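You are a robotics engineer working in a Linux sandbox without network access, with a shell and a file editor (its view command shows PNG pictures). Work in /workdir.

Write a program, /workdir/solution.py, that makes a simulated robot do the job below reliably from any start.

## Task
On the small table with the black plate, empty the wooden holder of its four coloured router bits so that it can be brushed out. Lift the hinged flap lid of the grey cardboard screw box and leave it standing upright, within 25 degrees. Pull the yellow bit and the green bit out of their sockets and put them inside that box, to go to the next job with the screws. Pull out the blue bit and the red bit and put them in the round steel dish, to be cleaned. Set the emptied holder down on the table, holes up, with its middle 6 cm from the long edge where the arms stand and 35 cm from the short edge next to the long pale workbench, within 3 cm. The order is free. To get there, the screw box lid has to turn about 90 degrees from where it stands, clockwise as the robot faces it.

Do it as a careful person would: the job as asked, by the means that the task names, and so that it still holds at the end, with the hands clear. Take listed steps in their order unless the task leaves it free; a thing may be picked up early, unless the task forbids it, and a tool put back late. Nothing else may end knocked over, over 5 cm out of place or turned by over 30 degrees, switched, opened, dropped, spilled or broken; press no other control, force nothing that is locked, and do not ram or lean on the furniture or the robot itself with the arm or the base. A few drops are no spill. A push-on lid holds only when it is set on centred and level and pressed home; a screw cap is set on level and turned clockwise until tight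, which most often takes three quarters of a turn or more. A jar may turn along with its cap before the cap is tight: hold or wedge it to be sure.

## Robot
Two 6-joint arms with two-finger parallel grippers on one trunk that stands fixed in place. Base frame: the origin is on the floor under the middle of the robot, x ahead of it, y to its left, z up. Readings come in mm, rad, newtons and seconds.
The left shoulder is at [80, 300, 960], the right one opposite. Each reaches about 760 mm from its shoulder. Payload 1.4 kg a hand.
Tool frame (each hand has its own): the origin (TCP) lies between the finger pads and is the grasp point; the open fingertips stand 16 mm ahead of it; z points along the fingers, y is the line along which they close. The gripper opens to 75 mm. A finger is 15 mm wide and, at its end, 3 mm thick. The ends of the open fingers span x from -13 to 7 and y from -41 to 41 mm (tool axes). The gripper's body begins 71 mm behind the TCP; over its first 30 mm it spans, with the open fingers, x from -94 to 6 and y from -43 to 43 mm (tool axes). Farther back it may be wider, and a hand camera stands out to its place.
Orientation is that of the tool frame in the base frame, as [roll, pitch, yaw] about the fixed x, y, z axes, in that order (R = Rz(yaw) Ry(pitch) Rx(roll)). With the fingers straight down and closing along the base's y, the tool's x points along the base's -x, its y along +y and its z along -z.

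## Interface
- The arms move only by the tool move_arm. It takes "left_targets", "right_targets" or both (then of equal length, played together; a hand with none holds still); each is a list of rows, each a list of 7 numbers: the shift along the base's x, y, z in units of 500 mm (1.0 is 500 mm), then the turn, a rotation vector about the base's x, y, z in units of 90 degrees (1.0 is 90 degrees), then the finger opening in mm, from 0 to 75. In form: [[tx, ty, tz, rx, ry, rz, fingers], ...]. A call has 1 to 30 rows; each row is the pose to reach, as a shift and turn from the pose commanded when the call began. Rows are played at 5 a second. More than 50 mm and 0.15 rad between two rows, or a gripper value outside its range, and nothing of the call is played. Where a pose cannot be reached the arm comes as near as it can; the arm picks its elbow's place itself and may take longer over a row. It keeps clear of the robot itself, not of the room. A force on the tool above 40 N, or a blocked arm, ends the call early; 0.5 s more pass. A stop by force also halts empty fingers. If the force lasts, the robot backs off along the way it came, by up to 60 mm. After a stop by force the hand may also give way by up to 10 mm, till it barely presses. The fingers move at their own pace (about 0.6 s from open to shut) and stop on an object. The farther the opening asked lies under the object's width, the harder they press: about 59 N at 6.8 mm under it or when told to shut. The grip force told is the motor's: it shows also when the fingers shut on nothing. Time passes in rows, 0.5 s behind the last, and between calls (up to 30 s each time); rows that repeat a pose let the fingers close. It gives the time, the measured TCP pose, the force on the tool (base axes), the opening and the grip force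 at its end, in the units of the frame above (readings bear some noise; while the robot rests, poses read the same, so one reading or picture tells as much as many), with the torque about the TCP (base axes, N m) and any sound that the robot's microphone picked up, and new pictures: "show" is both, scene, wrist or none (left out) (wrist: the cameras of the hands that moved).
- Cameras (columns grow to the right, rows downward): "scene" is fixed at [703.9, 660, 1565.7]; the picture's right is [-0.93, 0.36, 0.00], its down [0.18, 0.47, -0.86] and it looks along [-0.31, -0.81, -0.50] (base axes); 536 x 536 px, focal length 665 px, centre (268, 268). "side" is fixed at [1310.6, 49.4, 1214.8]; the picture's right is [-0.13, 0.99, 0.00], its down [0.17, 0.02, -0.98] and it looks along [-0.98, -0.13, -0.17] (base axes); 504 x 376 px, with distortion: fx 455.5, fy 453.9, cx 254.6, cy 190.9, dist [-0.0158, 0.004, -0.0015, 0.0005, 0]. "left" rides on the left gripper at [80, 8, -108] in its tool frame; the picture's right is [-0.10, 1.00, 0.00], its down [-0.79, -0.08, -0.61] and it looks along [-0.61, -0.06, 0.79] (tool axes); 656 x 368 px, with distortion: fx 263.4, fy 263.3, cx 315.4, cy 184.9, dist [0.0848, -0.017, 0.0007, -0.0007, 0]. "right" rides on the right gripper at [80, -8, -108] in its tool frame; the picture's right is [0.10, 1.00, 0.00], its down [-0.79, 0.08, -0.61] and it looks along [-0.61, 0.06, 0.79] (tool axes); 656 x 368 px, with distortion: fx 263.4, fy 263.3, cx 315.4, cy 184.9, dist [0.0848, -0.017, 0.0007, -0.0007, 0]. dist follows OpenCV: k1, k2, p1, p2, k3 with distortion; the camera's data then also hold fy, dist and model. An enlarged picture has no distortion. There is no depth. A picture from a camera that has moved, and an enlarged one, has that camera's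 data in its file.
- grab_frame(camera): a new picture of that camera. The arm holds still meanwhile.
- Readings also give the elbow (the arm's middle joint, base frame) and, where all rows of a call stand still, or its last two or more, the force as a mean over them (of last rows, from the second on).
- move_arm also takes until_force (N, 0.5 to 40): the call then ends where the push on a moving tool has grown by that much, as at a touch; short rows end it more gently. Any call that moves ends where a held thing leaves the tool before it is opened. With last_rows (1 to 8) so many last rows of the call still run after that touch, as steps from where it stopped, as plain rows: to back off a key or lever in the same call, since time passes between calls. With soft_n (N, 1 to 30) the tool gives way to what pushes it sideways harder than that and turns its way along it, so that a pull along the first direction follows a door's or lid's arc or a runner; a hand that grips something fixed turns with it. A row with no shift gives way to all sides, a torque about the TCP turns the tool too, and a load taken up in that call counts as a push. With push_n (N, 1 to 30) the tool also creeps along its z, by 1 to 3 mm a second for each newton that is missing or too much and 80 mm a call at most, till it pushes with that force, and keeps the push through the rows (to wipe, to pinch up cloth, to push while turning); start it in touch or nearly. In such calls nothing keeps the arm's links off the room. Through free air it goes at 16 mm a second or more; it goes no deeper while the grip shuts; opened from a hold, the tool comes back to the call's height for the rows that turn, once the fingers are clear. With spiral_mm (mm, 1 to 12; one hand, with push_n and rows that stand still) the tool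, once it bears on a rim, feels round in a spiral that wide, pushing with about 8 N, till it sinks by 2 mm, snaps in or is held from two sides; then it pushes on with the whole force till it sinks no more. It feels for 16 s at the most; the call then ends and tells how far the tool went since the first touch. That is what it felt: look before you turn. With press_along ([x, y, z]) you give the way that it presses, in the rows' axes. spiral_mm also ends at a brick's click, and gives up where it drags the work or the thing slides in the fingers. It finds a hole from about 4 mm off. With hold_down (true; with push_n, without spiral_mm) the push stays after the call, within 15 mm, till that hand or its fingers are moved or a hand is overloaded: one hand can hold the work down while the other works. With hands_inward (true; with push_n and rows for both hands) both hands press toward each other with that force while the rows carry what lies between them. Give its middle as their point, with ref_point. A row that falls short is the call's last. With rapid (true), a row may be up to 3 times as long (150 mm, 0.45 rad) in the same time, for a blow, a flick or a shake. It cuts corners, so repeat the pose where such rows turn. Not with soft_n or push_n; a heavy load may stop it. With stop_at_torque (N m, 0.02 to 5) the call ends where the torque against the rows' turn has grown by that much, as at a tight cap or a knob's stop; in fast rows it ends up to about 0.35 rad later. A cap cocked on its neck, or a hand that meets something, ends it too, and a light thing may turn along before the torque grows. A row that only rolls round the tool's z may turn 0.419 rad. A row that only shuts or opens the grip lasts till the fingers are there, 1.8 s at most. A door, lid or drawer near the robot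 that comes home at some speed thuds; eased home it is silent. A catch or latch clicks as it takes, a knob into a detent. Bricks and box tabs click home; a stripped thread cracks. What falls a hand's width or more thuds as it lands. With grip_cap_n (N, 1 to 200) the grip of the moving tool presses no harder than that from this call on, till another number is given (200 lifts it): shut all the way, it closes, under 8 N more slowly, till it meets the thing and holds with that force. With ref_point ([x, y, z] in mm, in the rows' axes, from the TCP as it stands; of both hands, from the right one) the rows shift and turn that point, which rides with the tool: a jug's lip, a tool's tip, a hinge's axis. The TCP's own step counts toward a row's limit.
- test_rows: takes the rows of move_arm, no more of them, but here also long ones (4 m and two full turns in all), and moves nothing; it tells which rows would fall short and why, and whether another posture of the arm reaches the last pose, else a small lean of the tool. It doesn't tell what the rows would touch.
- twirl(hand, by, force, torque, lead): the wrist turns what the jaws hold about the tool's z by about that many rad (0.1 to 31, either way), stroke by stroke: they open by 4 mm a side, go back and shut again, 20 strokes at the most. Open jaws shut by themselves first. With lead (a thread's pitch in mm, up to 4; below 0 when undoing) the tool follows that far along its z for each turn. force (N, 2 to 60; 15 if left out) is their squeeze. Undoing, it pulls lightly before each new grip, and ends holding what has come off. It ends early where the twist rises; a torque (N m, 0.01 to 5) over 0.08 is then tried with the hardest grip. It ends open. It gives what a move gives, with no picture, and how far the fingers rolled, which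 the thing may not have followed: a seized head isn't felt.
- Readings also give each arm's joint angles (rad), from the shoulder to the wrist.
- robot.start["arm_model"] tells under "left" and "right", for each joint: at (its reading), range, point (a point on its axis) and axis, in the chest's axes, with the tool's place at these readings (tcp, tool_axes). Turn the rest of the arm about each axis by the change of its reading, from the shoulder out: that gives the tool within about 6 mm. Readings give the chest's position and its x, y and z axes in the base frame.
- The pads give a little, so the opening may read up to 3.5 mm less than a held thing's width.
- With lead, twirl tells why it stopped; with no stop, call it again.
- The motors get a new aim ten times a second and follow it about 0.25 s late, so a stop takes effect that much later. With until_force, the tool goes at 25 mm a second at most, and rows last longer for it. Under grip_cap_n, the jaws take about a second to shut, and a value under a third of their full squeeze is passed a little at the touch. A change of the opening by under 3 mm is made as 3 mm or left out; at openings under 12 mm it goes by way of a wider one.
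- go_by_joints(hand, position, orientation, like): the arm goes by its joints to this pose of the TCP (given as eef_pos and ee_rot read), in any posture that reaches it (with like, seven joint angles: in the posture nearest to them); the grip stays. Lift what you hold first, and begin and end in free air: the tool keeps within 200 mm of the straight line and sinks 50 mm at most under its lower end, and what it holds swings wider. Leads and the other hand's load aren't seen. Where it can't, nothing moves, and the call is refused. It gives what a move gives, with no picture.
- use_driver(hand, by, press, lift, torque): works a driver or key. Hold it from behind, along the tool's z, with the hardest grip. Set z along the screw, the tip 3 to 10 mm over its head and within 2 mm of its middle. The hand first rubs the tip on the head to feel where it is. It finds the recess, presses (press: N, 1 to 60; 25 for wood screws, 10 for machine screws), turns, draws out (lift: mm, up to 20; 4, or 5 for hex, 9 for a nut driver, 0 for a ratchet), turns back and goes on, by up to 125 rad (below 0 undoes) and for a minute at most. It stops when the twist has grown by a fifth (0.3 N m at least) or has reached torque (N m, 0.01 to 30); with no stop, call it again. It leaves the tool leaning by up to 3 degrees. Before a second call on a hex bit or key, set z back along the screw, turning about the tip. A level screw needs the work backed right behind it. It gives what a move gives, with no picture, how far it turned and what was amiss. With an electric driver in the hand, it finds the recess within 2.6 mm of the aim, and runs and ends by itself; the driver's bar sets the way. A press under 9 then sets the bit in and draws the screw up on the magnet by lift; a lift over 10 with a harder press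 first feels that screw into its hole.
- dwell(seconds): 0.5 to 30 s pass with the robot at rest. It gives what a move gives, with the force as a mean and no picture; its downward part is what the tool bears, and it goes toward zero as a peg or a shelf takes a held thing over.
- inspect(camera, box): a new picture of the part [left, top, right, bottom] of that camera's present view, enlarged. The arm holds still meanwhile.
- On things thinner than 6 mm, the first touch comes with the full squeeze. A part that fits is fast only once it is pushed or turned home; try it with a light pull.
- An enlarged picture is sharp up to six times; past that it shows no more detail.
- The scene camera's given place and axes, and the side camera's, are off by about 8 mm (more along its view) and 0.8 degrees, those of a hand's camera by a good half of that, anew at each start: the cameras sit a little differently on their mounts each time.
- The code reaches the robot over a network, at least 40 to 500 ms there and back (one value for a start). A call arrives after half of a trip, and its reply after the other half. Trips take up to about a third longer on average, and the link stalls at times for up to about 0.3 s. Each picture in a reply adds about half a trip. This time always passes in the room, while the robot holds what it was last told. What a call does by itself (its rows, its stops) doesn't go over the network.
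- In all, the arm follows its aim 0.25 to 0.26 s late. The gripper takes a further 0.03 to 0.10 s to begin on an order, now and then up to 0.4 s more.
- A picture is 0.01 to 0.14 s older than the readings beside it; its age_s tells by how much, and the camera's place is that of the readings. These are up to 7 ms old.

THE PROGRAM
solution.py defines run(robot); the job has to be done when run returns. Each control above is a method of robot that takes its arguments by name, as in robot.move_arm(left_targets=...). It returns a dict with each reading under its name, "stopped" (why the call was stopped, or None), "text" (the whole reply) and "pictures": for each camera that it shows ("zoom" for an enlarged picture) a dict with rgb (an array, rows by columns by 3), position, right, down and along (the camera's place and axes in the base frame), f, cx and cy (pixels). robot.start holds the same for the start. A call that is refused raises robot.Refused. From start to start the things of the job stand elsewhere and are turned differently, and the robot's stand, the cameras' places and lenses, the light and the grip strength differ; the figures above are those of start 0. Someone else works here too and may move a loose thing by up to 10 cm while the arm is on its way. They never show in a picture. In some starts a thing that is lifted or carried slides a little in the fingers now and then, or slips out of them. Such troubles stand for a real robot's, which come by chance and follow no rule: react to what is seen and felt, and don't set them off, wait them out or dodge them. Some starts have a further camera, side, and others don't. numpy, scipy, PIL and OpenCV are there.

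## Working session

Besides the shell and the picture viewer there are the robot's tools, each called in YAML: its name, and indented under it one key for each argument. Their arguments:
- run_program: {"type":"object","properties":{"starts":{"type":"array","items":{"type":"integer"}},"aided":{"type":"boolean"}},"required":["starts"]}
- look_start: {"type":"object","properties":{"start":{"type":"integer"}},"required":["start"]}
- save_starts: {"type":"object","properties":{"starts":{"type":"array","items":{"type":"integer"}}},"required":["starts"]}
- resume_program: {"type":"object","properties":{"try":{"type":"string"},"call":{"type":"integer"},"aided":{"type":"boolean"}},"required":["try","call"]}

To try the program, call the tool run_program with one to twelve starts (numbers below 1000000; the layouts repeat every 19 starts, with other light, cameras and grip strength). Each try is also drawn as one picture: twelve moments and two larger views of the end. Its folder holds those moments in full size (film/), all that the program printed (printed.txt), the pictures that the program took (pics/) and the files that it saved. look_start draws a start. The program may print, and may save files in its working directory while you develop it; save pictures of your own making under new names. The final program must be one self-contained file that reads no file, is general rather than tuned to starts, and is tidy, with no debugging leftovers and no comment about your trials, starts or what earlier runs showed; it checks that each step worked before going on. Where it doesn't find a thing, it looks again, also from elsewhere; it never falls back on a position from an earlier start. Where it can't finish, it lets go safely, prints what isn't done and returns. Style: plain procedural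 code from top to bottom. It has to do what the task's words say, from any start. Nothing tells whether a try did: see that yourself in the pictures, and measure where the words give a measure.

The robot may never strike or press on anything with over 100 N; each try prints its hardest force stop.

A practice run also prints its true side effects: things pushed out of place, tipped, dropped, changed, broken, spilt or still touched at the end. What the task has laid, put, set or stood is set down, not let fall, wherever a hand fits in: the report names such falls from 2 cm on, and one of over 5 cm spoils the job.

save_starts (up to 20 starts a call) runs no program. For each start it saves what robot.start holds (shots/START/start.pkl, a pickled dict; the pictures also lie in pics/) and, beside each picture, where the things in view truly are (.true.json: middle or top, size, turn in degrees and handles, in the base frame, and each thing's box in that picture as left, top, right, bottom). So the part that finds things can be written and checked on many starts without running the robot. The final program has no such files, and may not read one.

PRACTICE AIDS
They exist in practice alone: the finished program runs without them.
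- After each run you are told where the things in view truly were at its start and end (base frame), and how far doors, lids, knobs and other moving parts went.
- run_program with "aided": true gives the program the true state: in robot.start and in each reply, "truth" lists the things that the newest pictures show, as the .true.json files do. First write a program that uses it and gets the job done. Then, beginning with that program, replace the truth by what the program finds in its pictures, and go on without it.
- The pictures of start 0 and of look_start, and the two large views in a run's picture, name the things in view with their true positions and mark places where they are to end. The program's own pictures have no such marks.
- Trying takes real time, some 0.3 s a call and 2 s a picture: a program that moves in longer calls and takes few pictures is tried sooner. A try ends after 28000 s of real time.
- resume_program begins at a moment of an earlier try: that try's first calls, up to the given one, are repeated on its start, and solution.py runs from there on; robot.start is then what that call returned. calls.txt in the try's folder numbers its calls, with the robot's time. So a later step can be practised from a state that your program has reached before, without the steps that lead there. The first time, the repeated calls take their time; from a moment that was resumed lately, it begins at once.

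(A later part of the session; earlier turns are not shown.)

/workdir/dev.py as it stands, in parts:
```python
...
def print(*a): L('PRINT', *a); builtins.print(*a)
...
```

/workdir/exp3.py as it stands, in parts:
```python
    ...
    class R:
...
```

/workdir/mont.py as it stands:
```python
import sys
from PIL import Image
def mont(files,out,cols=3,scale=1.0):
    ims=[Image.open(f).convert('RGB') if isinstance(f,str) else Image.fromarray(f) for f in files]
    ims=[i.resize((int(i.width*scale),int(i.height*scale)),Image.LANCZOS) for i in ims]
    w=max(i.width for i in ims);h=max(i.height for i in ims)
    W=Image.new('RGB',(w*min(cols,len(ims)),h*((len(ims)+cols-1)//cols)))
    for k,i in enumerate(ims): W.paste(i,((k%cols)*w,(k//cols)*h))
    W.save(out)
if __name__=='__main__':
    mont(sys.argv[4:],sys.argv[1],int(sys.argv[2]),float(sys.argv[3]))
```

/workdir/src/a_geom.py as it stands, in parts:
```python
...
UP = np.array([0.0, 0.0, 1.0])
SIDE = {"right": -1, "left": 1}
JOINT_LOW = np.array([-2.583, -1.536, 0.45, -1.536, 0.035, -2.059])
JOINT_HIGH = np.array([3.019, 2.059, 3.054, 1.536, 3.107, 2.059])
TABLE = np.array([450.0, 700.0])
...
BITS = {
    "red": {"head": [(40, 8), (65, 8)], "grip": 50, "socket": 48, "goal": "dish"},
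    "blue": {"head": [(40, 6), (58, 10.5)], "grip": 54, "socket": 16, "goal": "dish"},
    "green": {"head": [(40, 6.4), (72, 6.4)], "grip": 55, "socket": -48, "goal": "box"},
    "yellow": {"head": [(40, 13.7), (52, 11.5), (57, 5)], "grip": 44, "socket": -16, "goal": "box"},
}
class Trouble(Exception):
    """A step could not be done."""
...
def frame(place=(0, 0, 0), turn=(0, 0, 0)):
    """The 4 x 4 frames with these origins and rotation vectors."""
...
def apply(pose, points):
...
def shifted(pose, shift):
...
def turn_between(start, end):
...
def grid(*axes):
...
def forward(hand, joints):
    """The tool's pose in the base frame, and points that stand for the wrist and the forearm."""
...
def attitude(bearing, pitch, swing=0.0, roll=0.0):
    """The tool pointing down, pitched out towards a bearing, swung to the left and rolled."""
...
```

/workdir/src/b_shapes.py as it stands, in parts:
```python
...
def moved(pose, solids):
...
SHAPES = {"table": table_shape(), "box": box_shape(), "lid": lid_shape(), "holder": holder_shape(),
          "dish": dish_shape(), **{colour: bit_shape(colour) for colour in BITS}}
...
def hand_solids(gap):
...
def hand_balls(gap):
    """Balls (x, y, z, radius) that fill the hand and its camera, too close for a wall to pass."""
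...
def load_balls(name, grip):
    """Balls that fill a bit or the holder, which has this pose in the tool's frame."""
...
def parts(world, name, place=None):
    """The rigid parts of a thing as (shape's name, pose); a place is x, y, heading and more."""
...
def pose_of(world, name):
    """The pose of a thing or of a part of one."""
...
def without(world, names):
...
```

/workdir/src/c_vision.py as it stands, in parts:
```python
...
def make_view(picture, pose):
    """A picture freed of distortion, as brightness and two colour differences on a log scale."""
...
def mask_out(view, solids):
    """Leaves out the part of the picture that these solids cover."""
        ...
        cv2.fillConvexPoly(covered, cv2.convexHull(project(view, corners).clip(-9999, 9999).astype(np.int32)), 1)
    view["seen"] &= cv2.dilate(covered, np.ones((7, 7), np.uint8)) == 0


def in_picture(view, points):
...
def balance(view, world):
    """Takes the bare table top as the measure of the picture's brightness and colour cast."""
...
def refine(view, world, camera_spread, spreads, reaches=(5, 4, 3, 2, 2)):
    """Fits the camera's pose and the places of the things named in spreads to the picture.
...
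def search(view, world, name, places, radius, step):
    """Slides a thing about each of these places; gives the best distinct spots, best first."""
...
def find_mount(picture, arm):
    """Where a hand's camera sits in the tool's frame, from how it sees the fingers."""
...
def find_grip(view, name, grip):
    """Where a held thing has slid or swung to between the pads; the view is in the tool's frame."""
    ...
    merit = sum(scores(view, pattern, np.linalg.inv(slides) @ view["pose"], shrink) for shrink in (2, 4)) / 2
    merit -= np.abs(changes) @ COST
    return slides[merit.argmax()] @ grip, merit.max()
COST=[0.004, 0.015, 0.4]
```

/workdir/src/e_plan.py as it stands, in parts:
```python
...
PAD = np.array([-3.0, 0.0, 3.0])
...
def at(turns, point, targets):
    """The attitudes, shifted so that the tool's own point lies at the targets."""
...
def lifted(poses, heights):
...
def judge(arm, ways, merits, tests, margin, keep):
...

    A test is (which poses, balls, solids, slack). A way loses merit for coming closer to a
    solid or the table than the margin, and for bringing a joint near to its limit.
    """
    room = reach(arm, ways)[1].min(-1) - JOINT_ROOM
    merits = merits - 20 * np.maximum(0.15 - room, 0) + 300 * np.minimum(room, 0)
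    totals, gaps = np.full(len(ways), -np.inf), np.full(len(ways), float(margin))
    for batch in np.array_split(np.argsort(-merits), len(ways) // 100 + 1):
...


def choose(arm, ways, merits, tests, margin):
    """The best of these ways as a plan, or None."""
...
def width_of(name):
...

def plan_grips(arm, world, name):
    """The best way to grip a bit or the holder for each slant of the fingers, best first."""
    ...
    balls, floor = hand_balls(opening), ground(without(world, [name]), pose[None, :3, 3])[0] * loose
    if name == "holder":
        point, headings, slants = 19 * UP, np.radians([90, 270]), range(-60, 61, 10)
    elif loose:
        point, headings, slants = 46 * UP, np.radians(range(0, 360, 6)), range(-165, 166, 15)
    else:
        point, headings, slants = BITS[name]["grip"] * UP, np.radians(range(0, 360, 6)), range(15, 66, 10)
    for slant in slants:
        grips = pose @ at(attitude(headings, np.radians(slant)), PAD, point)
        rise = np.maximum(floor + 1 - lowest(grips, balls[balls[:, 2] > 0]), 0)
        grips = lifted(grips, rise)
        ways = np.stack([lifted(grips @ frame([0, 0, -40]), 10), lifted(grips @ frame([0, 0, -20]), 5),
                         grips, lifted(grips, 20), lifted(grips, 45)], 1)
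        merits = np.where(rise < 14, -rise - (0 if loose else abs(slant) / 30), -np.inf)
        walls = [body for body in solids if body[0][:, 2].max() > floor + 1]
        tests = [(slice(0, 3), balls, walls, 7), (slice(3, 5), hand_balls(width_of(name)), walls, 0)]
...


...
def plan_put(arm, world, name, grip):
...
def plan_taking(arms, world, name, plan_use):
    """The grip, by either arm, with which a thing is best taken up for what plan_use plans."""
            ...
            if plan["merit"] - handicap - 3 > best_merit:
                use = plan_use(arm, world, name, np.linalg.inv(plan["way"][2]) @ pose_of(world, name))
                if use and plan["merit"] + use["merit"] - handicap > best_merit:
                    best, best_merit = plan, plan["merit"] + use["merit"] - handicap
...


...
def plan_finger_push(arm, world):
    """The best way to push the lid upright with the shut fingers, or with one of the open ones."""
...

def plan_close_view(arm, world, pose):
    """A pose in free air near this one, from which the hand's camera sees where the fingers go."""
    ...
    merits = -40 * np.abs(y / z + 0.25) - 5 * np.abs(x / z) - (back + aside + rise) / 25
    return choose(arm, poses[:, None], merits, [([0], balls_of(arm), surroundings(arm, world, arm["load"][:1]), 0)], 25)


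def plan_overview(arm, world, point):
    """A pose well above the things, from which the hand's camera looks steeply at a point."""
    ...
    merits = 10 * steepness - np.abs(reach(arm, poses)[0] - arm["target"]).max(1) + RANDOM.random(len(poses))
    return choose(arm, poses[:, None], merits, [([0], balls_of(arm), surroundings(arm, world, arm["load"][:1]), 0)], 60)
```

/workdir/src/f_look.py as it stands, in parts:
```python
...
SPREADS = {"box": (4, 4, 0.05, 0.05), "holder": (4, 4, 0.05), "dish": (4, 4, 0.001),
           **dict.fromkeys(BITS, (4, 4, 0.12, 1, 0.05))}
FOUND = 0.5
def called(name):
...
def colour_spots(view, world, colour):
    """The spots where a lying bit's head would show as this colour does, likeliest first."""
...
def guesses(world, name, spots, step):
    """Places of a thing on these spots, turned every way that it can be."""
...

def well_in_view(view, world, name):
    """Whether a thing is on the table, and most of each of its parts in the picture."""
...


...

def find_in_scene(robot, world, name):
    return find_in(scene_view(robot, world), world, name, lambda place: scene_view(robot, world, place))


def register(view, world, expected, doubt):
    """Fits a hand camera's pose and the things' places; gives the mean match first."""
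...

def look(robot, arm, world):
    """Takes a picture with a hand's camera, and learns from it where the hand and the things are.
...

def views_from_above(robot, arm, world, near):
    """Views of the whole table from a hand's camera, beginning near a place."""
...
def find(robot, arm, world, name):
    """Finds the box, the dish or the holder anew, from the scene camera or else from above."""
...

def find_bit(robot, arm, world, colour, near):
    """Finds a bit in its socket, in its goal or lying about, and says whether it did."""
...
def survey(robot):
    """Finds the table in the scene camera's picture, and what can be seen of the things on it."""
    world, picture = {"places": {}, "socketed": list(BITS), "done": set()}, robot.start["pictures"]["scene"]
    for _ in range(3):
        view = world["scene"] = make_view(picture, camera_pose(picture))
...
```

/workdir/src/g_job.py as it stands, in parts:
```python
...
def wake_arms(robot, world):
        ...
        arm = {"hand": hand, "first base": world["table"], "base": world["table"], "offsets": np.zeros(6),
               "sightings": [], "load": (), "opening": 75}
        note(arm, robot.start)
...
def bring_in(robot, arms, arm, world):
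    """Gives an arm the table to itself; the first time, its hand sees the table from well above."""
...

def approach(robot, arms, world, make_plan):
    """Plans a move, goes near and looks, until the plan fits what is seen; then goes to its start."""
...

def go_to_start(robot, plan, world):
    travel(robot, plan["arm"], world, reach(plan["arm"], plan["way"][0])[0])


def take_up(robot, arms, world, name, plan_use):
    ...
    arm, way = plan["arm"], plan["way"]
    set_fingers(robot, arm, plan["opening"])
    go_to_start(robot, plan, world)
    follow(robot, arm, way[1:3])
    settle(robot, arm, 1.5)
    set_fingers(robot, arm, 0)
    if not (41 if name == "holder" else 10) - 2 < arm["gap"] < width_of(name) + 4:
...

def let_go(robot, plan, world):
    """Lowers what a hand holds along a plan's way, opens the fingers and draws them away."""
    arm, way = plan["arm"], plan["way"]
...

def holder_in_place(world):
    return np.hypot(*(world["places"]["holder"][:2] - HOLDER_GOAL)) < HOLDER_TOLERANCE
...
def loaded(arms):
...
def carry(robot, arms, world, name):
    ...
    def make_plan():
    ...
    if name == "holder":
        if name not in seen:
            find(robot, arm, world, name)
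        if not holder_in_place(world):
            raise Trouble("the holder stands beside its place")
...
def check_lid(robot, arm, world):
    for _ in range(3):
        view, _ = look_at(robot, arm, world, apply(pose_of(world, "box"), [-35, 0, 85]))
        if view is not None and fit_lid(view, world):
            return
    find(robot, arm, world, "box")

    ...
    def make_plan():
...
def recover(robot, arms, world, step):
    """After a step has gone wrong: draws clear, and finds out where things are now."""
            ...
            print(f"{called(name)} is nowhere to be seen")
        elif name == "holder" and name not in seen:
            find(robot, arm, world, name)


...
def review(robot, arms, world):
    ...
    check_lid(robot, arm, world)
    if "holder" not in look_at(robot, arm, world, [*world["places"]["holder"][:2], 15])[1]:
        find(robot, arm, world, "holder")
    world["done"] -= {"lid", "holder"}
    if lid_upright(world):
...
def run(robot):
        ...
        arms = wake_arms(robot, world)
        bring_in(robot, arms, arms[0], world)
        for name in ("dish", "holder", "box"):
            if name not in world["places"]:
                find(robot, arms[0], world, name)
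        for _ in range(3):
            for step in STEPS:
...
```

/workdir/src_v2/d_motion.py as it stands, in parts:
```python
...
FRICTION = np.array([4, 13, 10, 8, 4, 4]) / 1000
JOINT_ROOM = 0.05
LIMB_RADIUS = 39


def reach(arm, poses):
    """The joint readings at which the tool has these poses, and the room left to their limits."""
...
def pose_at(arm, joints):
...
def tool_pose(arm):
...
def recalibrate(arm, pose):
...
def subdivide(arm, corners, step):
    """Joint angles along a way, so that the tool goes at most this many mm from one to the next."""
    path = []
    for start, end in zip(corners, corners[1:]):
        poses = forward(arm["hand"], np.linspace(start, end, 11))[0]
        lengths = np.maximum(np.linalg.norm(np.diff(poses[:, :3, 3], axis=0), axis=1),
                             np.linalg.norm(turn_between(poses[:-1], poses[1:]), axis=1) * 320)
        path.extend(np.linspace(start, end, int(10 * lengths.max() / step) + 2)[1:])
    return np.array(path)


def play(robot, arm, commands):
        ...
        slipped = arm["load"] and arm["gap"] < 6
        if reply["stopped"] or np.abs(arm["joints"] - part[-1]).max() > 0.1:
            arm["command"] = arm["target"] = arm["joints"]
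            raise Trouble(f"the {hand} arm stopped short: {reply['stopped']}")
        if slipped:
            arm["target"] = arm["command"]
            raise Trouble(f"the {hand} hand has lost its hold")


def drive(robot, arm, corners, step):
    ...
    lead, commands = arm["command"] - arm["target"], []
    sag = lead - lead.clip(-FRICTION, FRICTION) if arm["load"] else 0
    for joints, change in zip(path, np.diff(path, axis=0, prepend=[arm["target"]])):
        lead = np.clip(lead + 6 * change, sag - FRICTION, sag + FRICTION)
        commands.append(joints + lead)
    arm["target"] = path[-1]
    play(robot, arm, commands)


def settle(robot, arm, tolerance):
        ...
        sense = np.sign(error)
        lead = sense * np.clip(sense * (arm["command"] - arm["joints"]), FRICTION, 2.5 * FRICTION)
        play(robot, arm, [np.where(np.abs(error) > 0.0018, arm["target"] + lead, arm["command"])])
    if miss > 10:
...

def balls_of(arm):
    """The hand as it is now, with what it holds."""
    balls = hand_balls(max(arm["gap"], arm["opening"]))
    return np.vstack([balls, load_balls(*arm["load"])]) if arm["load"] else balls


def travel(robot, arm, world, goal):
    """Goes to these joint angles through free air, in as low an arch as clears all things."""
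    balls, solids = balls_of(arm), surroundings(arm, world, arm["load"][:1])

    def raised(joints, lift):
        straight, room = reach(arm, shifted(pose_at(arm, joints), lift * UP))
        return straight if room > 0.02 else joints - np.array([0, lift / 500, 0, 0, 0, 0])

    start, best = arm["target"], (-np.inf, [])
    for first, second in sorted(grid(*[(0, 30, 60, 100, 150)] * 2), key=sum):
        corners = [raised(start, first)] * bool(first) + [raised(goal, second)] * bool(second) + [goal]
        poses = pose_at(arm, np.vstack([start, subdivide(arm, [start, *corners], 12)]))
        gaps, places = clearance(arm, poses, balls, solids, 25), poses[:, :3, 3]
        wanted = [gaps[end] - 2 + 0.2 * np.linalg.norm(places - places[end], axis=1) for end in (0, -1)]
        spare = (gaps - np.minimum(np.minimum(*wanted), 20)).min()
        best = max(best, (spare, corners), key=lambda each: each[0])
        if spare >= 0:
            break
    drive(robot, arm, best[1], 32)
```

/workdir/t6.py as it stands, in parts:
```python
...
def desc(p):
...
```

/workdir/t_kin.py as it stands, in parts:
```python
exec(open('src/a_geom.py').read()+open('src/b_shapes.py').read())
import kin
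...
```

```bash
cd /workdir && python - <<'EOF'
def sub(p,a,b):
    s=open(p).read();assert s.count(a)==1,(p,a,s.count(a));open(p,'w').write(s.replace(a,b))
sub('src/a_geom.py','[-2.583, -1.536, 0.45,','[-2.583, -1.536, 0.58,')
sub('src/e_plan.py','''    solid or the table than the margin, and for bringing a joint near to its limit.
    """
    room = reach(arm, ways)[1].min(-1) - JOINT_ROOM
    merits = merits - 20 * np.maximum(0.15 - room, 0) + 300 * np.minimum(room, 0)
''','''    solid or the table than the margin, for bringing a joint near to its limit, and for
    stretching the elbow, which makes the arm unsteady.
    """
    joints, room = reach(arm, ways)
    room, stretch = room.min(-1) - JOINT_ROOM, np.maximum(1 - joints[..., 2].min(-1), 0)
    merits = merits - 20 * np.maximum(0.15 - room, 0) + 300 * np.minimum(room, 0) - 130 * stretch ** 2
''')
EOF
cat > sub.py <<'EOF'
def sub(p,a,b):
    p='/workdir/'+p;s=open(p).read();assert s.count(a)==1,(p,a,s.count(a));open(p,'w').write(s.replace(a,b))
EOF
cat > t20.py <<'EOF'
exec(open('t6.py').read().split("if __name__")[0])
def d(p):
    if not p: return 'NONE'
    return '%s%.0f/%.2f'%(p['arm']['hand'][0],p['merit'],reach(p['arm'],p['way'])[0][:,2].min())
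def chain(arms,w,n,use):
    g=plan_taking(arms,w,n,use)
    if not g: return n[0]+' NONE',None
    grip=np.linalg.inv(g['way'][2])@pose_of(w,n);p=use(g['arm'],w,n,grip)
    t=n[0]+' '+d(g)+' s%.0f>'%np.degrees(np.arccos(-grip[2,2]))+d(p)[1:]
    if p and n in BITS and use is plan_put: t+=' f%.0f'%(apply(p['way'][3]@grip,38*UP)[2]-9-(15 if BITS[n]['goal']=='box' else 4))
    return t,p
def whole(w,arms):
    out=[];P=w['places']
    for n in ('red','blue','green','yellow','holder'):
        if n=='green':
            p=plan_finger_push(arms[0],w) or plan_finger_push(arms[1],w);out.append('LID '+d(p))
            if not p or p['merit']<-18: out.append('SHANK '+chain(arms,w,'green',plan_shank_push)[0])
            P['box'][3]=1.6
        out.append(chain(arms,w,n,plan_put)[0])
        if n in BITS: w['socketed'].remove(n)
    return ' | '.join(out)
if __name__=='__main__':
  for s in map(int,sys.argv[1:]):
    w,arms=setup(s);t0=time.time();print(s,whole(w,arms),'%.0fs'%(time.time()-t0),flush=True)
EOF
export OMP_NUM_THREADS=1 OPENBLAS_NUM_THREADS=1; python t20.py 0 1 2 3 4 5 6 7 8 9 > o1.txt & python t20.py 10 11 12 13 14 15 16 17 18 > o2.txt; wait; cat o1.txt o2.txt
```

```text
0 r r-3/1.39 s65>-4/0.99 f15 | b r-2/1.27 s55>-6/0.99 f17 | LID r-2/1.22 | g r-1/1.21 s35>-5/1.03 f16 | y r-4/2.10 s55>-9/1.07 f20 | h r-1/1.19 s20>-1/1.23 5s
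1 r r-3/1.39 s65>-4/1.05 f14 | b r-2/1.27 s55>-5/1.01 f16 | LID r-8/0.93 | g r-2/1.42 s55>-17/0.99 f31 | y r-7/2.31 s65>-20/0.91 f30 | h r-1/1.19 s20>-1/1.23 5s
2 r r-2/1.03 s45>-11/0.88 f20 | b r-1/0.96 s25>-11/0.93 f22 | LID r-2/1.11 | g r-1/1.02 s25>-4/1.45 f16 | y r-4/1.93 s55>-6/1.10 f17 | h r-1/1.04 s30>-2/0.94 5s
3 r r-2/1.03 s45>-12/0.97 f24 | b r-1/1.15 s35>-12/0.98 f24 | LID NONE | SHANK g r-2/1.61 s65>-10/0.91 | g r-1/1.02 s25>-15/1.02 f27 | y r-4/1.93 s55>-18/1.00 f31 | h r-10/1.04 s30>-2/0.94 11s
4 r r-2/1.03 s45>-12/0.94 f24 | b r-1/0.96 s25>-11/1.21 f23 | LID r-1/1.32 | g r-1/1.02 s25>-5/1.41 f17 | y r-4/1.93 s55>-7/0.98 f18 | h r-1/1.04 s30>-2/0.94 5s
5 r l-2/1.51 s65>-5/1.07 f16 | b r-1/0.96 s25>-12/1.06 f24 | LID r-0/1.77 | g r-1/1.23 s35>-4/1.70 f16 | y r-4/1.93 s55>-5/1.19 f17 | h r-1/1.04 s30>-2/0.94 5s
6 r r-2/1.03 s45>-7/0.98 f19 | b r-2/1.20 s55>-7/1.00 f18 | LID r-4/1.56 | g r-2/1.46 s55>-4/1.59 f14 | y r-4/1.93 s55>-5/1.17 f17 | h r-1/1.04 s30>-2/0.94 4s
7 r r-2/1.03 s45>-10/0.94 f19 | b r-1/1.15 s35>-11/0.91 f20 | LID r-1/1.22 | g r-2/1.61 s65>-5/0.96 f16 | y r-4/1.93 s55>-10/1.01 f22 | h r-1/1.37 s40>-2/1.01 5s
8 r l-2/1.51 s65>-5/0.98 f16 | b r-1/0.96 s25>-12/1.06 f24 | LID r-5/0.87 | g r-1/1.23 s35>-9/1.03 f20 | y r-4/1.93 s55>-14/1.01 f26 | h r-1/1.04 s30>-2/0.94 5s
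9 r r-3/1.20 s65>-5/0.96 f17 | b r-2/1.07 s55>-6/1.12 f19 | LID r-3/0.92 | g r-1/1.00 s35>-5/1.09 f17 | y r-5/1.06 s25>-12/1.00 f24 | h NONE 4s
10 r r-1/0.99 s25>-10/0.97 f22 | b r-1/1.07 s25>-9/0.99 f21 | LID r-1/1.26 | g r-1/1.21 s35>-7/1.08 f18 | y r-3/1.08 s15>-12/0.99 f24 | h r-1/1.19 s20>-1/1.23 6s
11 r l-2/1.51 s65>-5/0.98 f16 | b r-1/0.96 s25>-11/1.13 f24 | LID r-1/1.26 | g r-1/1.23 s35>-5/0.97 f17 | y r-4/1.93 s55>-9/0.95 f21 | h r-1/1.04 s30>-2/0.94 5s
12 r r-2/1.03 s45>-12/0.94 f23 | b r-1/0.96 s25>-11/1.04 f23 | LID r-0/1.55 | g r-2/1.46 s55>-4/1.58 f14 | y r-4/1.93 s55>-5/1.01 f17 | h r-1/1.04 s30>-2/0.94 5s
13 r l-2/1.59 s65>-4/1.04 f12 | b r-1/0.96 s25>-12/1.30 f24 | LID r-4/1.09 | g r-2/1.61 s65>-6/0.96 f17 | y r-4/1.93 s55>-12/0.99 f23 | h r-1/1.04 s30>-2/0.94 5s
14 r r-2/1.03 s45>-12/1.01 f25 | b r-1/0.96 s25>-11/1.27 f24 | LID l-37/0.73 | SHANK g r-2/1.46 s55>-3/1.04 | g r-1/1.02 s25>-15/1.01 f29 | y r-4/1.93 s55>-18/0.99 f31 | h r-1/1.04 s30>-2/0.94 9s
15 r r-2/1.03 s45>-7/1.03 f19 | b r-2/1.20 s55>-7/0.98 f18 | LID NONE | SHANK g r-2/1.61 s65>-13/0.91 | g r-2/1.46 s55>-18/1.14 f31 | y r-4/1.93 s55>-21/0.93 f31 | h r-1/1.04 s30>-2/0.94 12s
16 r l-2/1.59 s65>-4/1.07 f13 | b r-1/0.96 s25>-11/1.01 f24 | LID r-1/1.16 | g r-1/1.02 s25>-5/1.12 f16 | y r-4/1.93 s55>-11/1.03 f22 | h r-1/1.04 s30>-2/0.94 5s
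17 r r-2/1.03 s45>-14/0.97 f27 | b r-1/0.96 s25>-12/1.04 f23 | LID r-0/1.87 | g r-1/1.02 s25>-5/1.86 f16 | y r-4/1.93 s55>-6/1.40 f17 | h r-1/1.04 s30>-2/0.94 5s
18 r r-2/1.03 s45>-16/0.91 f28 | b r-1/1.15 s35>-15/1.02 f27 | LID r-1/1.20 | g r-1/1.02 s25>-5/0.99 f16 | y r-4/1.93 s55>-8/1.01 f19 | h r-1/1.04 s30>-2/0.94 5s
```

```bash
cd /workdir && cat > t21.py <<'EOF'
exec(open('t20.py').read().split("if __name__=='__main__':\n  for s in map")[0])
for s in range(19):
    w,arms=setup(s);print(s,{k:np.r_[v[:2],np.degrees(v[2:3])].round() for k,v in w['places'].items()},arms[0]['base'][:3,3])
w,arms=setup(9);w['socketed']=[]
for arm in arms:
  for g in plan_grips(arm,w,'holder'):
    grip=np.linalg.inv(g['way'][2])@pose_of(w,'holder');print(desc(g),desc(plan_put(arm,w,'holder',grip)))
EOF
python t21.py
```

```text
0 {'box': array([ 238.,   45., -267.]), 'holder': array([129., 145.,   0.]), 'dish': array([265., 285.,   0.])} [ 360. -350.  880.]
1 {'box': array([ 376.,  109., -261.]), 'holder': array([129., 145.,   0.]), 'dish': array([205., 370.,   0.])} [ 360. -350.  880.]
2 {'box': array([ 280.,   48., -210.]), 'holder': array([129., 145.,   0.]), 'dish': array([268., 286.,   0.])} [ 360. -250.  880.]
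3 {'box': array([268.,  55., -26.]), 'holder': array([129., 145.,   0.]), 'dish': array([204., 374.,   0.])} [ 360. -250.  880.]
4 {'box': array([ 320.,  114., -161.]), 'holder': array([129., 145.,   0.]), 'dish': array([290., 253.,   0.])} [ 360. -250.  880.]
5 {'box': array([ 268.,   65., -166.]), 'holder': array([129., 145.,   0.]), 'dish': array([266., 324.,   0.])} [ 360. -250.  880.]
6 {'box': array([ 273.,   75., -180.]), 'holder': array([129., 145.,   0.]), 'dish': array([205., 337.,   0.])} [ 360. -250.  880.]
7 {'box': array([245., 107., -75.]), 'holder': array([129., 145.,   0.]), 'dish': array([243., 324.,   0.])} [ 360. -250.  880.]
8 {'box': array([ 379.,   61., -225.]), 'holder': array([129., 145.,   0.]), 'dish': array([279., 326.,   0.])} [ 360. -250.  880.]
9 {'box': array([ 331.,   74., -202.]), 'holder': array([129., 145.,   0.]), 'dish': array([205., 313.,   0.])} [ 410. -350.  880.]
10 {'box': array([ 323.,  105., -235.]), 'holder': array([129., 145.,   0.]), 'dish': array([290., 329.,   0.])} [ 360. -350.  880.]
11 {'box': array([257., 113., -85.]), 'holder': array([129., 145.,   0.]), 'dish': array([276., 309.,   0.])} [ 360. -250.  880.]
12 {'box': array([ 285.,   55., -147.]), 'holder': array([129., 145.,   0.]), 'dish': array([269., 287.,   0.])} [ 360. -250.  880.]
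13 {'box': array([ 254.,   59., -264.]), 'holder': array([129., 145.,   0.]), 'dish': array([210., 375.,   0.])} [ 360. -250.  880.]
14 {'box': array([293., 113.,  89.]), 'holder': array([129., 145.,   0.]), 'dish': array([200., 385.,   0.])} [ 360. -250.  880.]
15 {'box': array([323.,  65., -38.]), 'holder': array([129., 145.,   0.]), 'dish': array([244., 274.,   0.])} [ 360. -250.  880.]
16 {'box': array([ 302.,   61., -232.]), 'holder': array([129., 145.,   0.]), 'dish': array([234., 376.,   0.])} [ 360. -250.  880.]
17 {'box': array([ 243.,   43., -162.]), 'holder': array([129., 145.,   0.]), 'dish': array([310., 251.,   0.])} [ 360. -250.  880.]
18 {'box': array([ 321.,  114., -206.]), 'holder': array([129., 145.,   0.]), 'dish': array([305., 315.,   0.])} [ 360. -250.  880.]
```

```bash
cd /workdir && rm -rf src_v3 && cp -r src src_v3 && python - <<'EOF'
from sub import sub
# vision
sub('src/c_vision.py','''    merit -= np.abs(changes) @ COST
    return slides[merit.argmax()] @ grip, merit.max()
COST=[0.004, 0.015, 0.4]
''','''    return slides[np.argmax(merit - np.abs(changes) @ [0.004, 0.015, 0.4])] @ grip
''')
sub('src/c_vision.py','''    view["seen"] &= cv2.dilate(covered, np.ones((7, 7), np.uint8)) == 0
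''','''    view["seen"] &= cv2.dilate(covered, np.ones((7, 7), np.uint8)) == 0
    view["maps"] = {}
''')
# motion
sub('src/d_motion.py','''        poses = forward(arm["hand"], np.linspace(start, end, 11))[0]
        lengths = np.maximum(np.linalg.norm(np.diff(poses[:, :3, 3], axis=0), axis=1),
                             np.linalg.norm(turn_between(poses[:-1], poses[1:]), axis=1) * 320)
        path.extend(np.linspace(start, end, int(10 * lengths.max() / step) + 2)[1:])
    return np.array(path)
''','''        joints = np.linspace(start, end, 21)
        poses = forward(arm["hand"], joints)[0]
        lengths = np.max([np.linalg.norm(np.diff(poses[:, :3, 3], axis=0), axis=1),
                          np.linalg.norm(turn_between(poses[:-1], poses[1:]), axis=1) * 320,
                          np.abs(np.diff(joints[:, 2])) * 250 / joints[1:, 2] ** 4], axis=0)
        covered = np.append(0, np.cumsum(lengths + 1e-6))
        marks = np.linspace(0, covered[-1], int(covered[-1] / step) + 2)[1:]
        path.extend(start + np.outer(np.interp(marks, covered, np.linspace(0, 1, 21)), end - start))
    return np.array(path)
''')
sub('src/d_motion.py','''    """Joint angles along a way, so that the tool goes at most this many mm from one to the next."""
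''','''    """Joint angles along a way, so that the tool goes at most this many mm from one to the next.

    The steps are shorter where the elbow is stretched.
    """
''')
sub('src/d_motion.py','''        if reply["stopped"] or np.abs(arm["joints"] - part[-1]).max() > 0.1:
            arm["command"] = arm["target"] = arm["joints"]
            raise Trouble(f"the {hand} arm stopped short: {reply['stopped']}")
        if slipped:
            arm["target"] = arm["command"]
            raise Trouble(f"the {hand} hand has lost its hold")
''','''        if reply["stopped"]:
            arm["command"] = arm["joints"]
        if reply["stopped"] or slipped or np.abs(arm["joints"] - part[-1]).max() > 0.18:
            arm["target"] = arm["joints"]
            raise Trouble(f"the {hand} hand has lost its hold" if slipped else
                          f"the {hand} arm stopped short: {reply['stopped'] or 'it is held back'}")
''')
sub('src/d_motion.py','''    sag = lead - lead.clip(-FRICTION, FRICTION) if arm["load"] else 0
    for joints, change in zip(path, np.diff(path, axis=0, prepend=[arm["target"]])):
        lead = np.clip(lead + 6 * change, sag - FRICTION, sag + FRICTION)
        commands.append(joints + lead)
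    arm["target"] = path[-1]
    play(robot, arm, commands)
''','''    for joints, change in zip(path, np.diff(path, axis=0, prepend=[arm["target"]])):
        lead = np.clip(lead + 6 * change, arm["sag"] - FRICTION, arm["sag"] + FRICTION)
        commands.append(joints + lead)
    arm["target"] = path[-1]
    play(robot, arm, commands)
    arm["sag"] = arm["sag"] + 0.25 * np.clip(arm["target"] - arm["joints"], -0.04, 0.04)
''')
sub('src/d_motion.py','''        lead = sense * np.clip(sense * (arm["command"] - arm["joints"]), FRICTION, 2.5 * FRICTION)
''','''        lag = sense * (arm["command"] - arm["joints"] - arm["sag"])
        lead = arm["sag"] + sense * np.clip(lag, FRICTION, 3.5 * FRICTION)
''')
sub('src/d_motion.py','''def balls_of(arm):
    """The hand as it is now, with what it holds."""
    balls = hand_balls(max(arm["gap"], arm["opening"]))
    return np.vstack([balls, load_balls(*arm["load"])]) if arm["load"] else balls
''','''def balls_of(arm, slide=0):
    """The hand as it is now, with what it holds as if that had slid down by so much."""
    balls = hand_balls(max(arm["gap"], arm["opening"]))
    if not arm["load"]:
        return balls
    name, grip = arm["load"]
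    return np.vstack([balls, load_balls(name, grip @ frame(-slide * UP))])
''')
s=open('src/d_motion.py').read()
s=s[:s.index('def travel')]+'''def travel(robot, arm, world, goal):
    """Goes to these joint angles through free air, in as low an arch as clears all things."""
    solids = surroundings(arm, world, arm["load"][:1])
    bodies = [balls_of(arm), balls_of(arm, SLIDE)] if arm["load"] else [balls_of(arm)]

    def raised(joints, lift):
        straight, room = reach(arm, shifted(pose_at(arm, joints), lift * UP))
        if room > 0.02 and straight[2] > 0.95:
            return straight
        return joints - np.array([0, lift / 500, 0, 0, 0, 0])

    def spare(poses, balls):
        gaps, places = clearance(arm, poses, balls, solids, 25), poses[:, :3, 3]
        wanted = [gaps[end] - 2 + 0.2 * np.linalg.norm(places - places[end], axis=1) for end in (0, -1)]
        return (gaps - np.minimum(np.minimum(*wanted), 20)).min()

    start, arches = arm["target"], []
    for first, second in sorted(grid(*[(0, 30, 60, 100, 150)] * 2), key=sum):
        corners = [raised(start, first)] * bool(first) + [raised(goal, second)] * bool(second) + [goal]
        poses = pose_at(arm, np.vstack([start, subdivide(arm, [start, *corners], 12)]))
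        arches.append((min(spare(poses, balls) for balls in bodies), corners))
        if arches[-1][0] >= 0:
            break
    drive(robot, arm, max(arches, key=lambda arch: arch[0])[1], 32)
'''
s=s.replace("LIMB_RADIUS = 39\n","LIMB_RADIUS = 39\n# How far a held thing may slide between the pads on its way.\nSLIDE = 20\n")
open('src/d_motion.py','w').write(s)
# planning
sub('src/e_plan.py','''def plan_grips(''','''def squared(name, grip):
    """A thing's pose in the tool's frame, once the closing pads have centred and squared it."""
    if name == "holder":
        grip = frame(turn=np.cross(grip[:3, 0], [0, np.sign(grip[1, 0]), 0])) @ grip
    return shifted(grip, [0, -apply(grip, (19 if name == "holder" else 48) * UP)[1], 0])


def plan_grips(''')
sub('src/e_plan.py','''    if name == "holder":
        point, headings, slants = 19 * UP, np.radians([90, 270]), range(-60, 61, 10)
    elif loose:
        point, headings, slants = 46 * UP, np.radians(range(0, 360, 6)), range(-165, 166, 15)
    else:
        point, headings, slants = BITS[name]["grip"] * UP, np.radians(range(0, 360, 6)), range(15, 66, 10)
    for slant in slants:
        grips = pose @ at(attitude(headings, np.radians(slant)), PAD, point)
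''','''    headings, leans = grid(range(0, 360, 6), [0]).T
    if name == "holder":
        headings, leans = grid((90, 270), range(-32, 33, 8)).T
        height, slants = 19, range(-60, 61, 10)
    elif loose:
        height, slants = 46, range(-165, 166, 15)
    else:
        height, slants = BITS[name]["grip"], range(15, 66, 10)
    for slant in slants:
        grips = pose @ at(attitude(*map(np.radians, (headings, slant, leans))), PAD, height * UP)
''')
sub('src/e_plan.py','''grips, lifted(grips, 20), lifted(grips, 45)], 1)
        merits = np.where(rise < 14, -rise - (0 if loose else abs(slant) / 30), -np.inf)
''','''grips, lifted(grips, 20), lifted(grips, 48)], 1)
        merits = np.where(rise < 14, -rise - 0.7 * abs(leans) - (0 if loose else abs(slant) / 30), -np.inf)
''')
sub('src/e_plan.py','''                use = plan_use(arm, world, name, np.linalg.inv(plan["way"][2]) @ pose_of(world, name))
''','''                grip = squared(name, np.linalg.inv(plan["way"][2]) @ pose_of(world, name))
                use = plan_use(arm, world, name, grip)
''')
sub('src/e_plan.py','''    return choose(arm, poses[:, None], merits, [([0], balls_of(arm), surroundings(arm, world, arm["load"][:1]), 0)], 25)
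''','''    return choose_in_air(arm, world, poses, merits, 25)
''')
sub('src/e_plan.py','''    return choose(arm, poses[:, None], merits, [([0], balls_of(arm), surroundings(arm, world, arm["load"][:1]), 0)], 60)
''','''    return choose_in_air(arm, world, poses, merits, 60)
''')
sub('src/e_plan.py','''def plan_close_view(''','''def choose_in_air(arm, world, poses, merits, margin):
    """The joint angles for the best of these poses that is clear of all things, or None."""
    solids = surroundings(arm, world, arm["load"][:1])
    tests = [([0], balls_of(arm, slide), solids, 0) for slide in (0, SLIDE)]
    plan = choose(arm, poses[:, None], merits, tests, margin)
    return plan and reach(arm, plan["way"][0])[0]


def plan_close_view(''')
EOF
sed -i 's/grip=np.linalg.inv(g\[.way.\]\[2\])@pose_of(w,n);/grip=squared(n,np.linalg.inv(g["way"][2])@pose_of(w,n));/' t20.py
cat > t21.py <<'EOF'
exec(open('t20.py').read().split("if __name__=='__main__':\n  for s in map")[0])
for s in (9,3,0,2):
  for dx,dy,a in ((0,0,0),(60,0,0),(0,-70,0),(-60,0,0.3),(40,80,-0.3)):
    w,arms=setup(s);w['socketed']=[];w['places']['holder']+=[dx,dy,a];w['places']['box'][3]=1.57
    g=plan_taking(arms,w,'holder',plan_put)
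    print(s,dx,dy,chain(arms,w,'holder',plan_put)[0],g and 'lean %.0f'%np.degrees(np.arccos(abs((np.linalg.inv(g['way'][2])@pose_of(w,'holder'))[1,0]))))
EOF
python t21.py
```

```text
9 0 0 h r-6/1.09 s20>-2/1.03 lean 8
9 60 0 h r-15/0.93 s30>-2/1.20 lean 16
9 0 -70 h r-6/1.00 s20>-2/1.03 lean 8
9 -60 0 h r-3/1.10 s30>-14/1.02 lean nan
9 40 80 h r-2/0.99 s50>-0/1.58 lean nan
3 0 0 h r-1/1.03 s30>-2/0.94 lean 0
3 60 0 h r-28/1.34 s30>-3/0.91 lean 24
3 0 -70 h r-1/1.30 s40>-2/1.01 lean 0
3 -60 0 h r-1/1.26 s30>-9/0.89 lean nan
3 40 80 h r-1/0.99 s40>-0/1.27 lean 0
0 0 0 h r-1/1.19 s20>-1/1.23 lean 0
0 60 0 h r-7/0.92 s10>-2/1.11 lean 8
0 0 -70 h r-2/1.09 s0>-4/0.95 lean 0
0 -60 0 h r-0/1.40 s10>-8/0.90 lean 0
0 40 80 h r-1/1.18 s40>-0/1.62 lean 0
2 0 0 h r-1/1.03 s30>-2/0.94 lean 0
2 60 0 h r-8/1.12 s50>0/1.36 lean 8
2 0 -70 h r-1/1.12 s30>-2/0.94 lean 0
2 -60 0 h r-1/1.33 s30>-3/0.99 lean nan
2 40 80 h r-1/0.99 s40>-0/1.27 lean 0/workdir/t21.py:6: RuntimeWarning: invalid value encountered in arccos
  print(s,dx,dy,chain(arms,w,'holder',plan_put)[0],g and 'lean %.0f'%np.degrees(np.arccos(abs((np.linalg.inv(g['way'][2])@pose_of(w,'holder'))[1,0]))))
```

```bash
cd /workdir && python - <<'EOF'
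from sub import sub
s=open('src/f_look.py').read()
a=s.index('def well_in_view');b=s.index('def find_in_scene')
s=s[:a]+'''def credit(view, world, name):
    """1 for a thing that is on the table and mostly in the picture, else less."""
    shares = [in_picture(view, apply(pose, SHAPES[part]["edges"][:, :3])).mean()
              for part, pose in parts(world, name) if part == name or part == "lid"]
    return min(min(shares) + 0.4, 1) * np.all(np.abs(world["places"][name][:2] - TABLE / 2) < TABLE / 2)


def fit(view, world, name, place):
    """Fits a thing to the picture, beginning at a place: how well it matches, and where it is."""
    trial = {**world, "places": {**world["places"], name: place}}
    fitted, matches = refine(dict(view), trial, (0.01, 1e-5), {name: SPREADS[name]}, (8, 5, 3, 2))
    match = matches.get(name, [0])[0]
    if name == "box":
        match = min(match, matches.get("lid", [0])[0] + 0.05)
    if name not in world["places"] or np.hypot(*(fitted[name] - world["places"][name])[:2]) > 10:
        match *= credit(view, trial, name) - 0.06 * (name in world["places"])
    return match, fitted[name]


def adopt(world, name, fits):
    """Takes the best of these fits as a thing's place, if it is good enough."""
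    match, place = max(fits, key=lambda each: each[0], default=(0, None))
    if match > FOUND:
        world["places"][name] = place
    return match > FOUND


def fit_lid(view, world):
    """Finds the angle of the lid, whatever it is, on a box that stands where it stood."""
    places = [np.append(world["places"]["box"][:3], angle) for angle in np.arange(0, 2.65, 0.04)]
    return adopt(world, "box", [fit(view, world, "box", each) for each in search(view, world, "box", places, 4, 2)])


def find_in(view, world, name, enlarge=None):
    """Looks for a thing all over the table, then closer at the likeliest spots."""
    if name in BITS:
        candidates = colour_spots(view, world, name)
    else:
        pitch = 150 if enlarge else 75
        spots = grid(np.arange(pitch / 2, TABLE[0], pitch), np.arange(pitch / 2, TABLE[1], pitch), [30])
        known = [world["places"][name]] if name in world["places"] else []
        for place in known:
            spots = spots[np.hypot(*(spots[:, :2] - place[:2]).T) < 110 + pitch]
        spots = spots if enlarge else spots[in_picture(view, spots)]
        candidates = search(view, world, name, guesses(world, name, spots, 0.175), pitch / 2, 4) + known
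    fits = []
    for spot in candidates:
        close = enlarge(spot) if enlarge else view
        places = search(close, world, name, guesses(world, name, [spot], 0.08), 28, 2)
        fits += [fit(close, world, name, place) for place in places]
        if max(match for match, _ in fits) > FOUND + 0.1:
            break
    found = adopt(world, name, fits)
    if found and name not in BITS:
        world["unsure"].add(name)
    return found


'''+s[b:]
a=s.index('def look(');b=s.index('def views_from_above')
s=s[:a]+'''def hand_view(robot, arm, world):
    """A new picture from a hand's camera, without the hand and what it is now seen to hold."""
    picture = robot.grab_frame(camera=arm["hand"])["pictures"][arm["hand"]]
    if arm["mount match"] < 0.75:
        mount, match = find_mount(picture, arm)
        if match > arm["mount match"]:
            arm["mount"], arm["mount match"] = mount, match
    view = make_view(picture, tool_pose(arm) @ arm["mount"])
    mask_out(view, moved(tool_pose(arm), hand_solids(arm["gap"])))
    if arm["load"]:
        name, grip = arm["load"]
        balance(view, world)
        arm["load"] = name, find_grip({**view, "pose": arm["mount"]}, name, grip)
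        mask_out(view, moved(tool_pose(arm) @ arm["load"][1], SHAPES[name]["solids"]))
    return view


def look(robot, arm, world):
    """Takes a picture with a hand's camera, and learns from it where the hand and the things are.

    Things that are missing from their places are searched for. Returns the view, or None if it
    made no sense, and the names of the things that it shows.
    """
    view = hand_view(robot, arm, world)
    standing, expected = without(world, arm["load"][:1]), view["pose"]
    doubt = 1 if arm["sightings"] else 3
    fits = [register(view, standing, expected, doubt)]
    first = {name: each for name, each in fits[0][3].items() if name != "lid"}
    if any(match < FOUND for match, _ in first.values()):
        fits += [register(view, without(standing, [name]), expected, doubt) for name in first if name != "table"]
    mean, view["pose"], places, matches = max(fits, key=lambda each: each[0])
    if mean < FOUND - 0.03:
        return None, set()
    recalibrate(arm, view["pose"] @ np.linalg.inv(arm["mount"]))
    seen = {name for name, (match, _) in matches.items() if match > FOUND}
    world["places"].update({name: place for name, place in places.items() if name in seen})
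    world["unsure"] -= {name for name in seen if matches[name][1] >= 50}
    for name, (match, count) in first.items():
        if name not in seen and name != "table" and count >= 50:
            if name == "box" and fit_lid(view, world) or find_in(view, world, name):
                seen.add(name)
            elif name not in BITS and (match < FOUND - 0.05 or name not in matches):
                world["unsure"].add(name)
                find_in_scene(robot, world, name)
    return view, seen


def look_at(robot, arm, world, point):
    """Looks at a point from well above."""
    viewpoint = plan_overview(arm, world, np.array(point, float))
    if viewpoint is None:
        return None, set()
    travel(robot, arm, world, viewpoint)
    return look(robot, arm, world)


'''+s[b:]
s=s.replace('''def find_bit(''','''def confirm(robot, arm, world, name):
    """Looks at the box, the dish or the holder from above, till it is seen where it is known to be."""
    world["unsure"].add(name)
    for _ in range(3):
        if name in world["places"]:
            _, seen = look_at(robot, arm, world, [*world["places"][name][:2], 30])
            if name not in world["unsure"]:
                return
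            if name in seen:
                continue
        find(robot, arm, world, name)
    world["unsure"].discard(name)


def find_bit(''')
s=s.replace('''    world, picture = {"places": {}, "socketed": list(BITS), "done": set()}, robot.start["pictures"]["scene"]
''','''    world = {"places": {}, "socketed": list(BITS), "unsure": {"box", "dish", "holder"}, "done": set()}
    picture = robot.start["pictures"]["scene"]
''')
open('src/f_look.py','w').write(s)

s=open('src/g_job.py').read()
s=s.replace('''"sightings": [], "load": (), "opening": 75}''','''"sag": np.zeros(6), "sightings": [], "load": (), "opening": 75}''')
a=s.index('def approach(');b=s.index('def holder_in_place')
s=s[:a]+'''def make_sure(robot, arms, world):
    """Confirms the places of the things that have been missed or newly found."""
    arm = loaded(arms) or arms[0]
    for name in sorted(world["unsure"] - {*arm["load"][:1]}):
        if name in world["unsure"]:
            bring_in(robot, arms, arm, world)
            confirm(robot, arm, world, name)


def kept_up(plan, before, world, load):
    """A plan moved along with its thing, or None if too much has changed since it was made."""
    arm, name = plan["arm"], plan["thing"]
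    way = pose_of(world, name) @ np.linalg.inv(pose_of(before, name)) @ plan["way"]
    changes = [np.abs(world["places"][each] - place)[:2 if each == "dish" else None] / SPREADS[each][:2 if each == "dish" else None]
               for each, place in before["places"].items()]
    if load:
        changes.append(np.abs(arm["load"][1] - load[1])[:3, 3] / 2)
    return {**plan, "way": way} if np.concatenate(changes).max() < 2.5 and reach(arm, way)[1].min() > 0.01 else None


def approach(robot, arms, world, make_plan):
    """Plans a move and goes to its start; looks on the way, and plans anew if things have changed."""
    unseen = 0
    for _ in range(6):
        make_sure(robot, arms, world)
        plan = make_plan()
        if plan is None:
            raise Trouble("there is no way to reach it")
        arm, key = plan["arm"], plan["way"][plan["key"]]
        thing = "holder" if plan["thing"] in world["socketed"] else plan["thing"]
        before, load = without(world, []), arm["load"]
        bring_in(robot, arms, arm, world)
        viewpoint = plan_close_view(arm, world, key)
        if viewpoint is not None and unseen < 2:
            travel(robot, arm, world, viewpoint)
            _, seen = look(robot, arm, world)
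        else:
            _, seen = look_at(robot, arm, world, key[:3, 3])
        if thing not in seen:
            unseen += 1
            if thing in BITS:
                raise Trouble(f"{called(thing)} is not where it lay")
            world["unsure"] |= {thing} - {"table"}
        elif kept_up(plan, before, world, load):
            set_fingers(robot, arm, 0 if load else plan["opening"])
            go_to_start(robot, kept_up(plan, before, world, load), world)
            look(robot, arm, world)
            if thing not in world["unsure"] and kept_up(plan, before, world, load):
                return kept_up(plan, before, world, load)
    raise Trouble("what is seen does not settle")


def go_to_start(robot, plan, world):
    travel(robot, plan["arm"], world, reach(plan["arm"], plan["way"][0])[0])
    settle(robot, plan["arm"], 4)


def take_up(robot, arms, world, name, plan_use):
    """Grips a bit or the holder in a way that suits what plan_use plans, and lifts it."""
    plan = approach(robot, arms, world, lambda: plan_taking(arms, world, name, plan_use))
    arm, way = plan["arm"], plan["way"]
    follow(robot, arm, way[:3])
    settle(robot, arm, 1.5)
    set_fingers(robot, arm, 0)
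    if not (41 if name == "holder" else 10) - 2 < arm["gap"] < width_of(name) + 4:
        set_fingers(robot, arm, plan["opening"])
        follow(robot, arm, way[1::-1])
        raise Trouble(f"the grip missed {called(name)}")
    arm["load"] = name, squared(name, np.linalg.inv(tool_pose(arm)) @ pose_of(world, name))
    if name in world["socketed"]:
        world["socketed"].remove(name)
    elif name in BITS:
        del world["places"][name]
    follow(robot, arm, way[3:])
    look(robot, arm, world)


def let_go(robot, plan, world):
    """Lowers what a hand holds along a plan's way, opens the fingers and draws them away."""
    arm, way = plan["arm"], plan["way"]
    name, grip = arm["load"]
    follow(robot, arm, way)
    if tool_pose(arm)[2, 3] > way[-1, 2, 3] + 3:
        follow(robot, arm, [lifted(way[-1], way[-1, 2, 3] - tool_pose(arm)[2, 3])])
    arm["load"] = ()
    if name == "holder":
        pose = tool_pose(arm) @ grip
        world["places"][name] = np.array([*pose[:2, 3], np.arctan2(pose[1, 0], pose[0, 0])])
    set_fingers(robot, arm, plan["opening"])
    follow(robot, arm, way[-2::-1])


'''+s[b:]
s=s.replace('''        if name not in seen:
            find(robot, arm, world, name)
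        if not holder_in_place''','''        if name not in seen:
            confirm(robot, arm, world, name)
        if not holder_in_place''')
s=s.replace('''        view, _ = look_at(robot, arm, world, apply(pose_of(world, "box"), [-35, 0, 85]))
        if view is not None and fit_lid(view, world):
            return
''','''        view, seen = look_at(robot, arm, world, apply(pose_of(world, "box"), [-35, 0, 85]))
        if view is not None and (fit_lid(view, world) or {"box", "lid"} <= seen):
            return
''')
s=s.replace('''    set_fingers(robot, arm, plan["opening"])
    go_to_start(robot, plan, world)
    settle(robot, arm, 4)
    follow(robot, arm, way[1:2], 7)
''','''    follow(robot, arm, way[:2], 7)
''')
s=s.replace('''        elif name == "holder" and name not in seen:
            find(robot, arm, world, name)
''','''        elif name == "holder" and name not in seen:
            confirm(robot, arm, world, name)
''')
s=s.replace('''        let_go(robot, plan, world)
        recover(''','''        go_to_start(robot, plan, world)
        let_go(robot, plan, world)
        recover(''')
s=s.replace('''    if "holder" not in look_at(robot, arm, world, [*world["places"]["holder"][:2], 15])[1]:
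        find(robot, arm, world, "holder")
''','''    confirm(robot, arm, world, "holder")
''')
s=s.replace('''        bring_in(robot, arms, arms[0], world)
        for name in ("dish", "holder", "box"):
            if name not in world["places"]:
                find(robot, arms[0], world, name)
''','''        make_sure(robot, arms, world)
''')
open('src/g_job.py','w').write(s)
EOF
cat > t22.py <<'EOF'
from tv import *
rng=np.random.default_rng(int(sys.argv[1]));R=[]
for run in sys.argv[2:]:
    R+=[(run,r) for r in pickle.load(open(f'runs/{run}/rec.pkl','rb')) if r['ok']]
_adopt=adopt
for i in rng.permutation(len(R))[:45]:
    run,r=R[i];v,w,arm=rec_view(r);w['unsure']=set()
    n=rng.choice([k for k in w['places']]);true=w['places'][n].copy()
    if np.hypot(*(true-r['places'][n])[:2])>10 or abs(true[1])>600: continue
    share=credit(v,w,n);a=rng.uniform(0,6.3);w['places'][n]=true+np.pad([80*np.cos(a),80*np.sin(a),0.3*(n!='dish')],(0,len(true)-3))
    def adopt(world,name,fits):
        good=lambda p:np.hypot(*(p-true)[:2])<8 and (n=='dish' or abs(np.sin(p[2]-true[2]))<0.1)
        print(run[4:],r['n'],n,'credit %.2f'%share,'true %.2f'%max([m for m,p in fits if good(p)],default=0),'false %.2f'%max([m for m,p in fits if not good(p)],default=0),flush=True);return False
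    find_in(v,w,n)
EOF
export OMP_NUM_THREADS=1 OPENBLAS_NUM_THREADS=1; python t22.py 1 009_start15 009_start3 008_start0 > o1.txt & python t22.py 2 009_start14 009_start8 008_start1 > o2.txt; wait; cat o1.txt o2.txt | sort -k3,3 -k5,5n | awk '{printf "%s %s/%s/%s  ", $3, $5,$7,$9} NR%7==0{print ""}'
```

```text
(no output)
```

```bash
cd /workdir && export OMP_NUM_THREADS=1 OPENBLAS_NUM_THREADS=1; python - <<'EOF'
import pickle
for r in pickle.load(open('/workdir/runs/009_start3/rec.pkl','rb'))[:2]: print(r['places'],r['O'],r['truth']['box'])
EOF
python t22.py 1 009_start3 | head -3; wc o1.txt o2.txt
```

```text
{'dish': array([ 2.03955787e+02,  3.72775254e+02, -9.84196656e-10]), 'holder': array([ 1.29984071e+02,  1.45452746e+02, -2.14435086e-03]), 'box': array([ 2.70519757e+02,  5.53594451e+01,  5.82551468e+00, -1.50724007e-02])} [ 360. -250.  880.] {'name': 'screw box', 'centre': [628.0, -195.0, 912.0], 'size': [81.0, 115.0, 64.0], 'yaw': 64.0, 'tilt': 0, 'foot_top_z': [880.0, 944.0]}
{'dish': array([ 2.05163945e+02,  3.70956805e+02, -7.17114119e-10]), 'holder': array([1.30022590e+02, 1.46068685e+02, 4.02783548e-03]), 'box': array([ 2.70519757e+02,  5.53594451e+01,  5.82551468e+00, -1.50724007e-02])} [ 360. -250.  880.] {'name': 'screw box', 'centre': [628.0, -195.0, 912.0], 'size': [81.0, 115.0, 64.0], 'yaw': 64.0, 'tilt': 0, 'foot_top_z': [880.0, 944.0]}
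0 0 0 o1.txt
0 0 0 o2.txt
0 0 0 total
```

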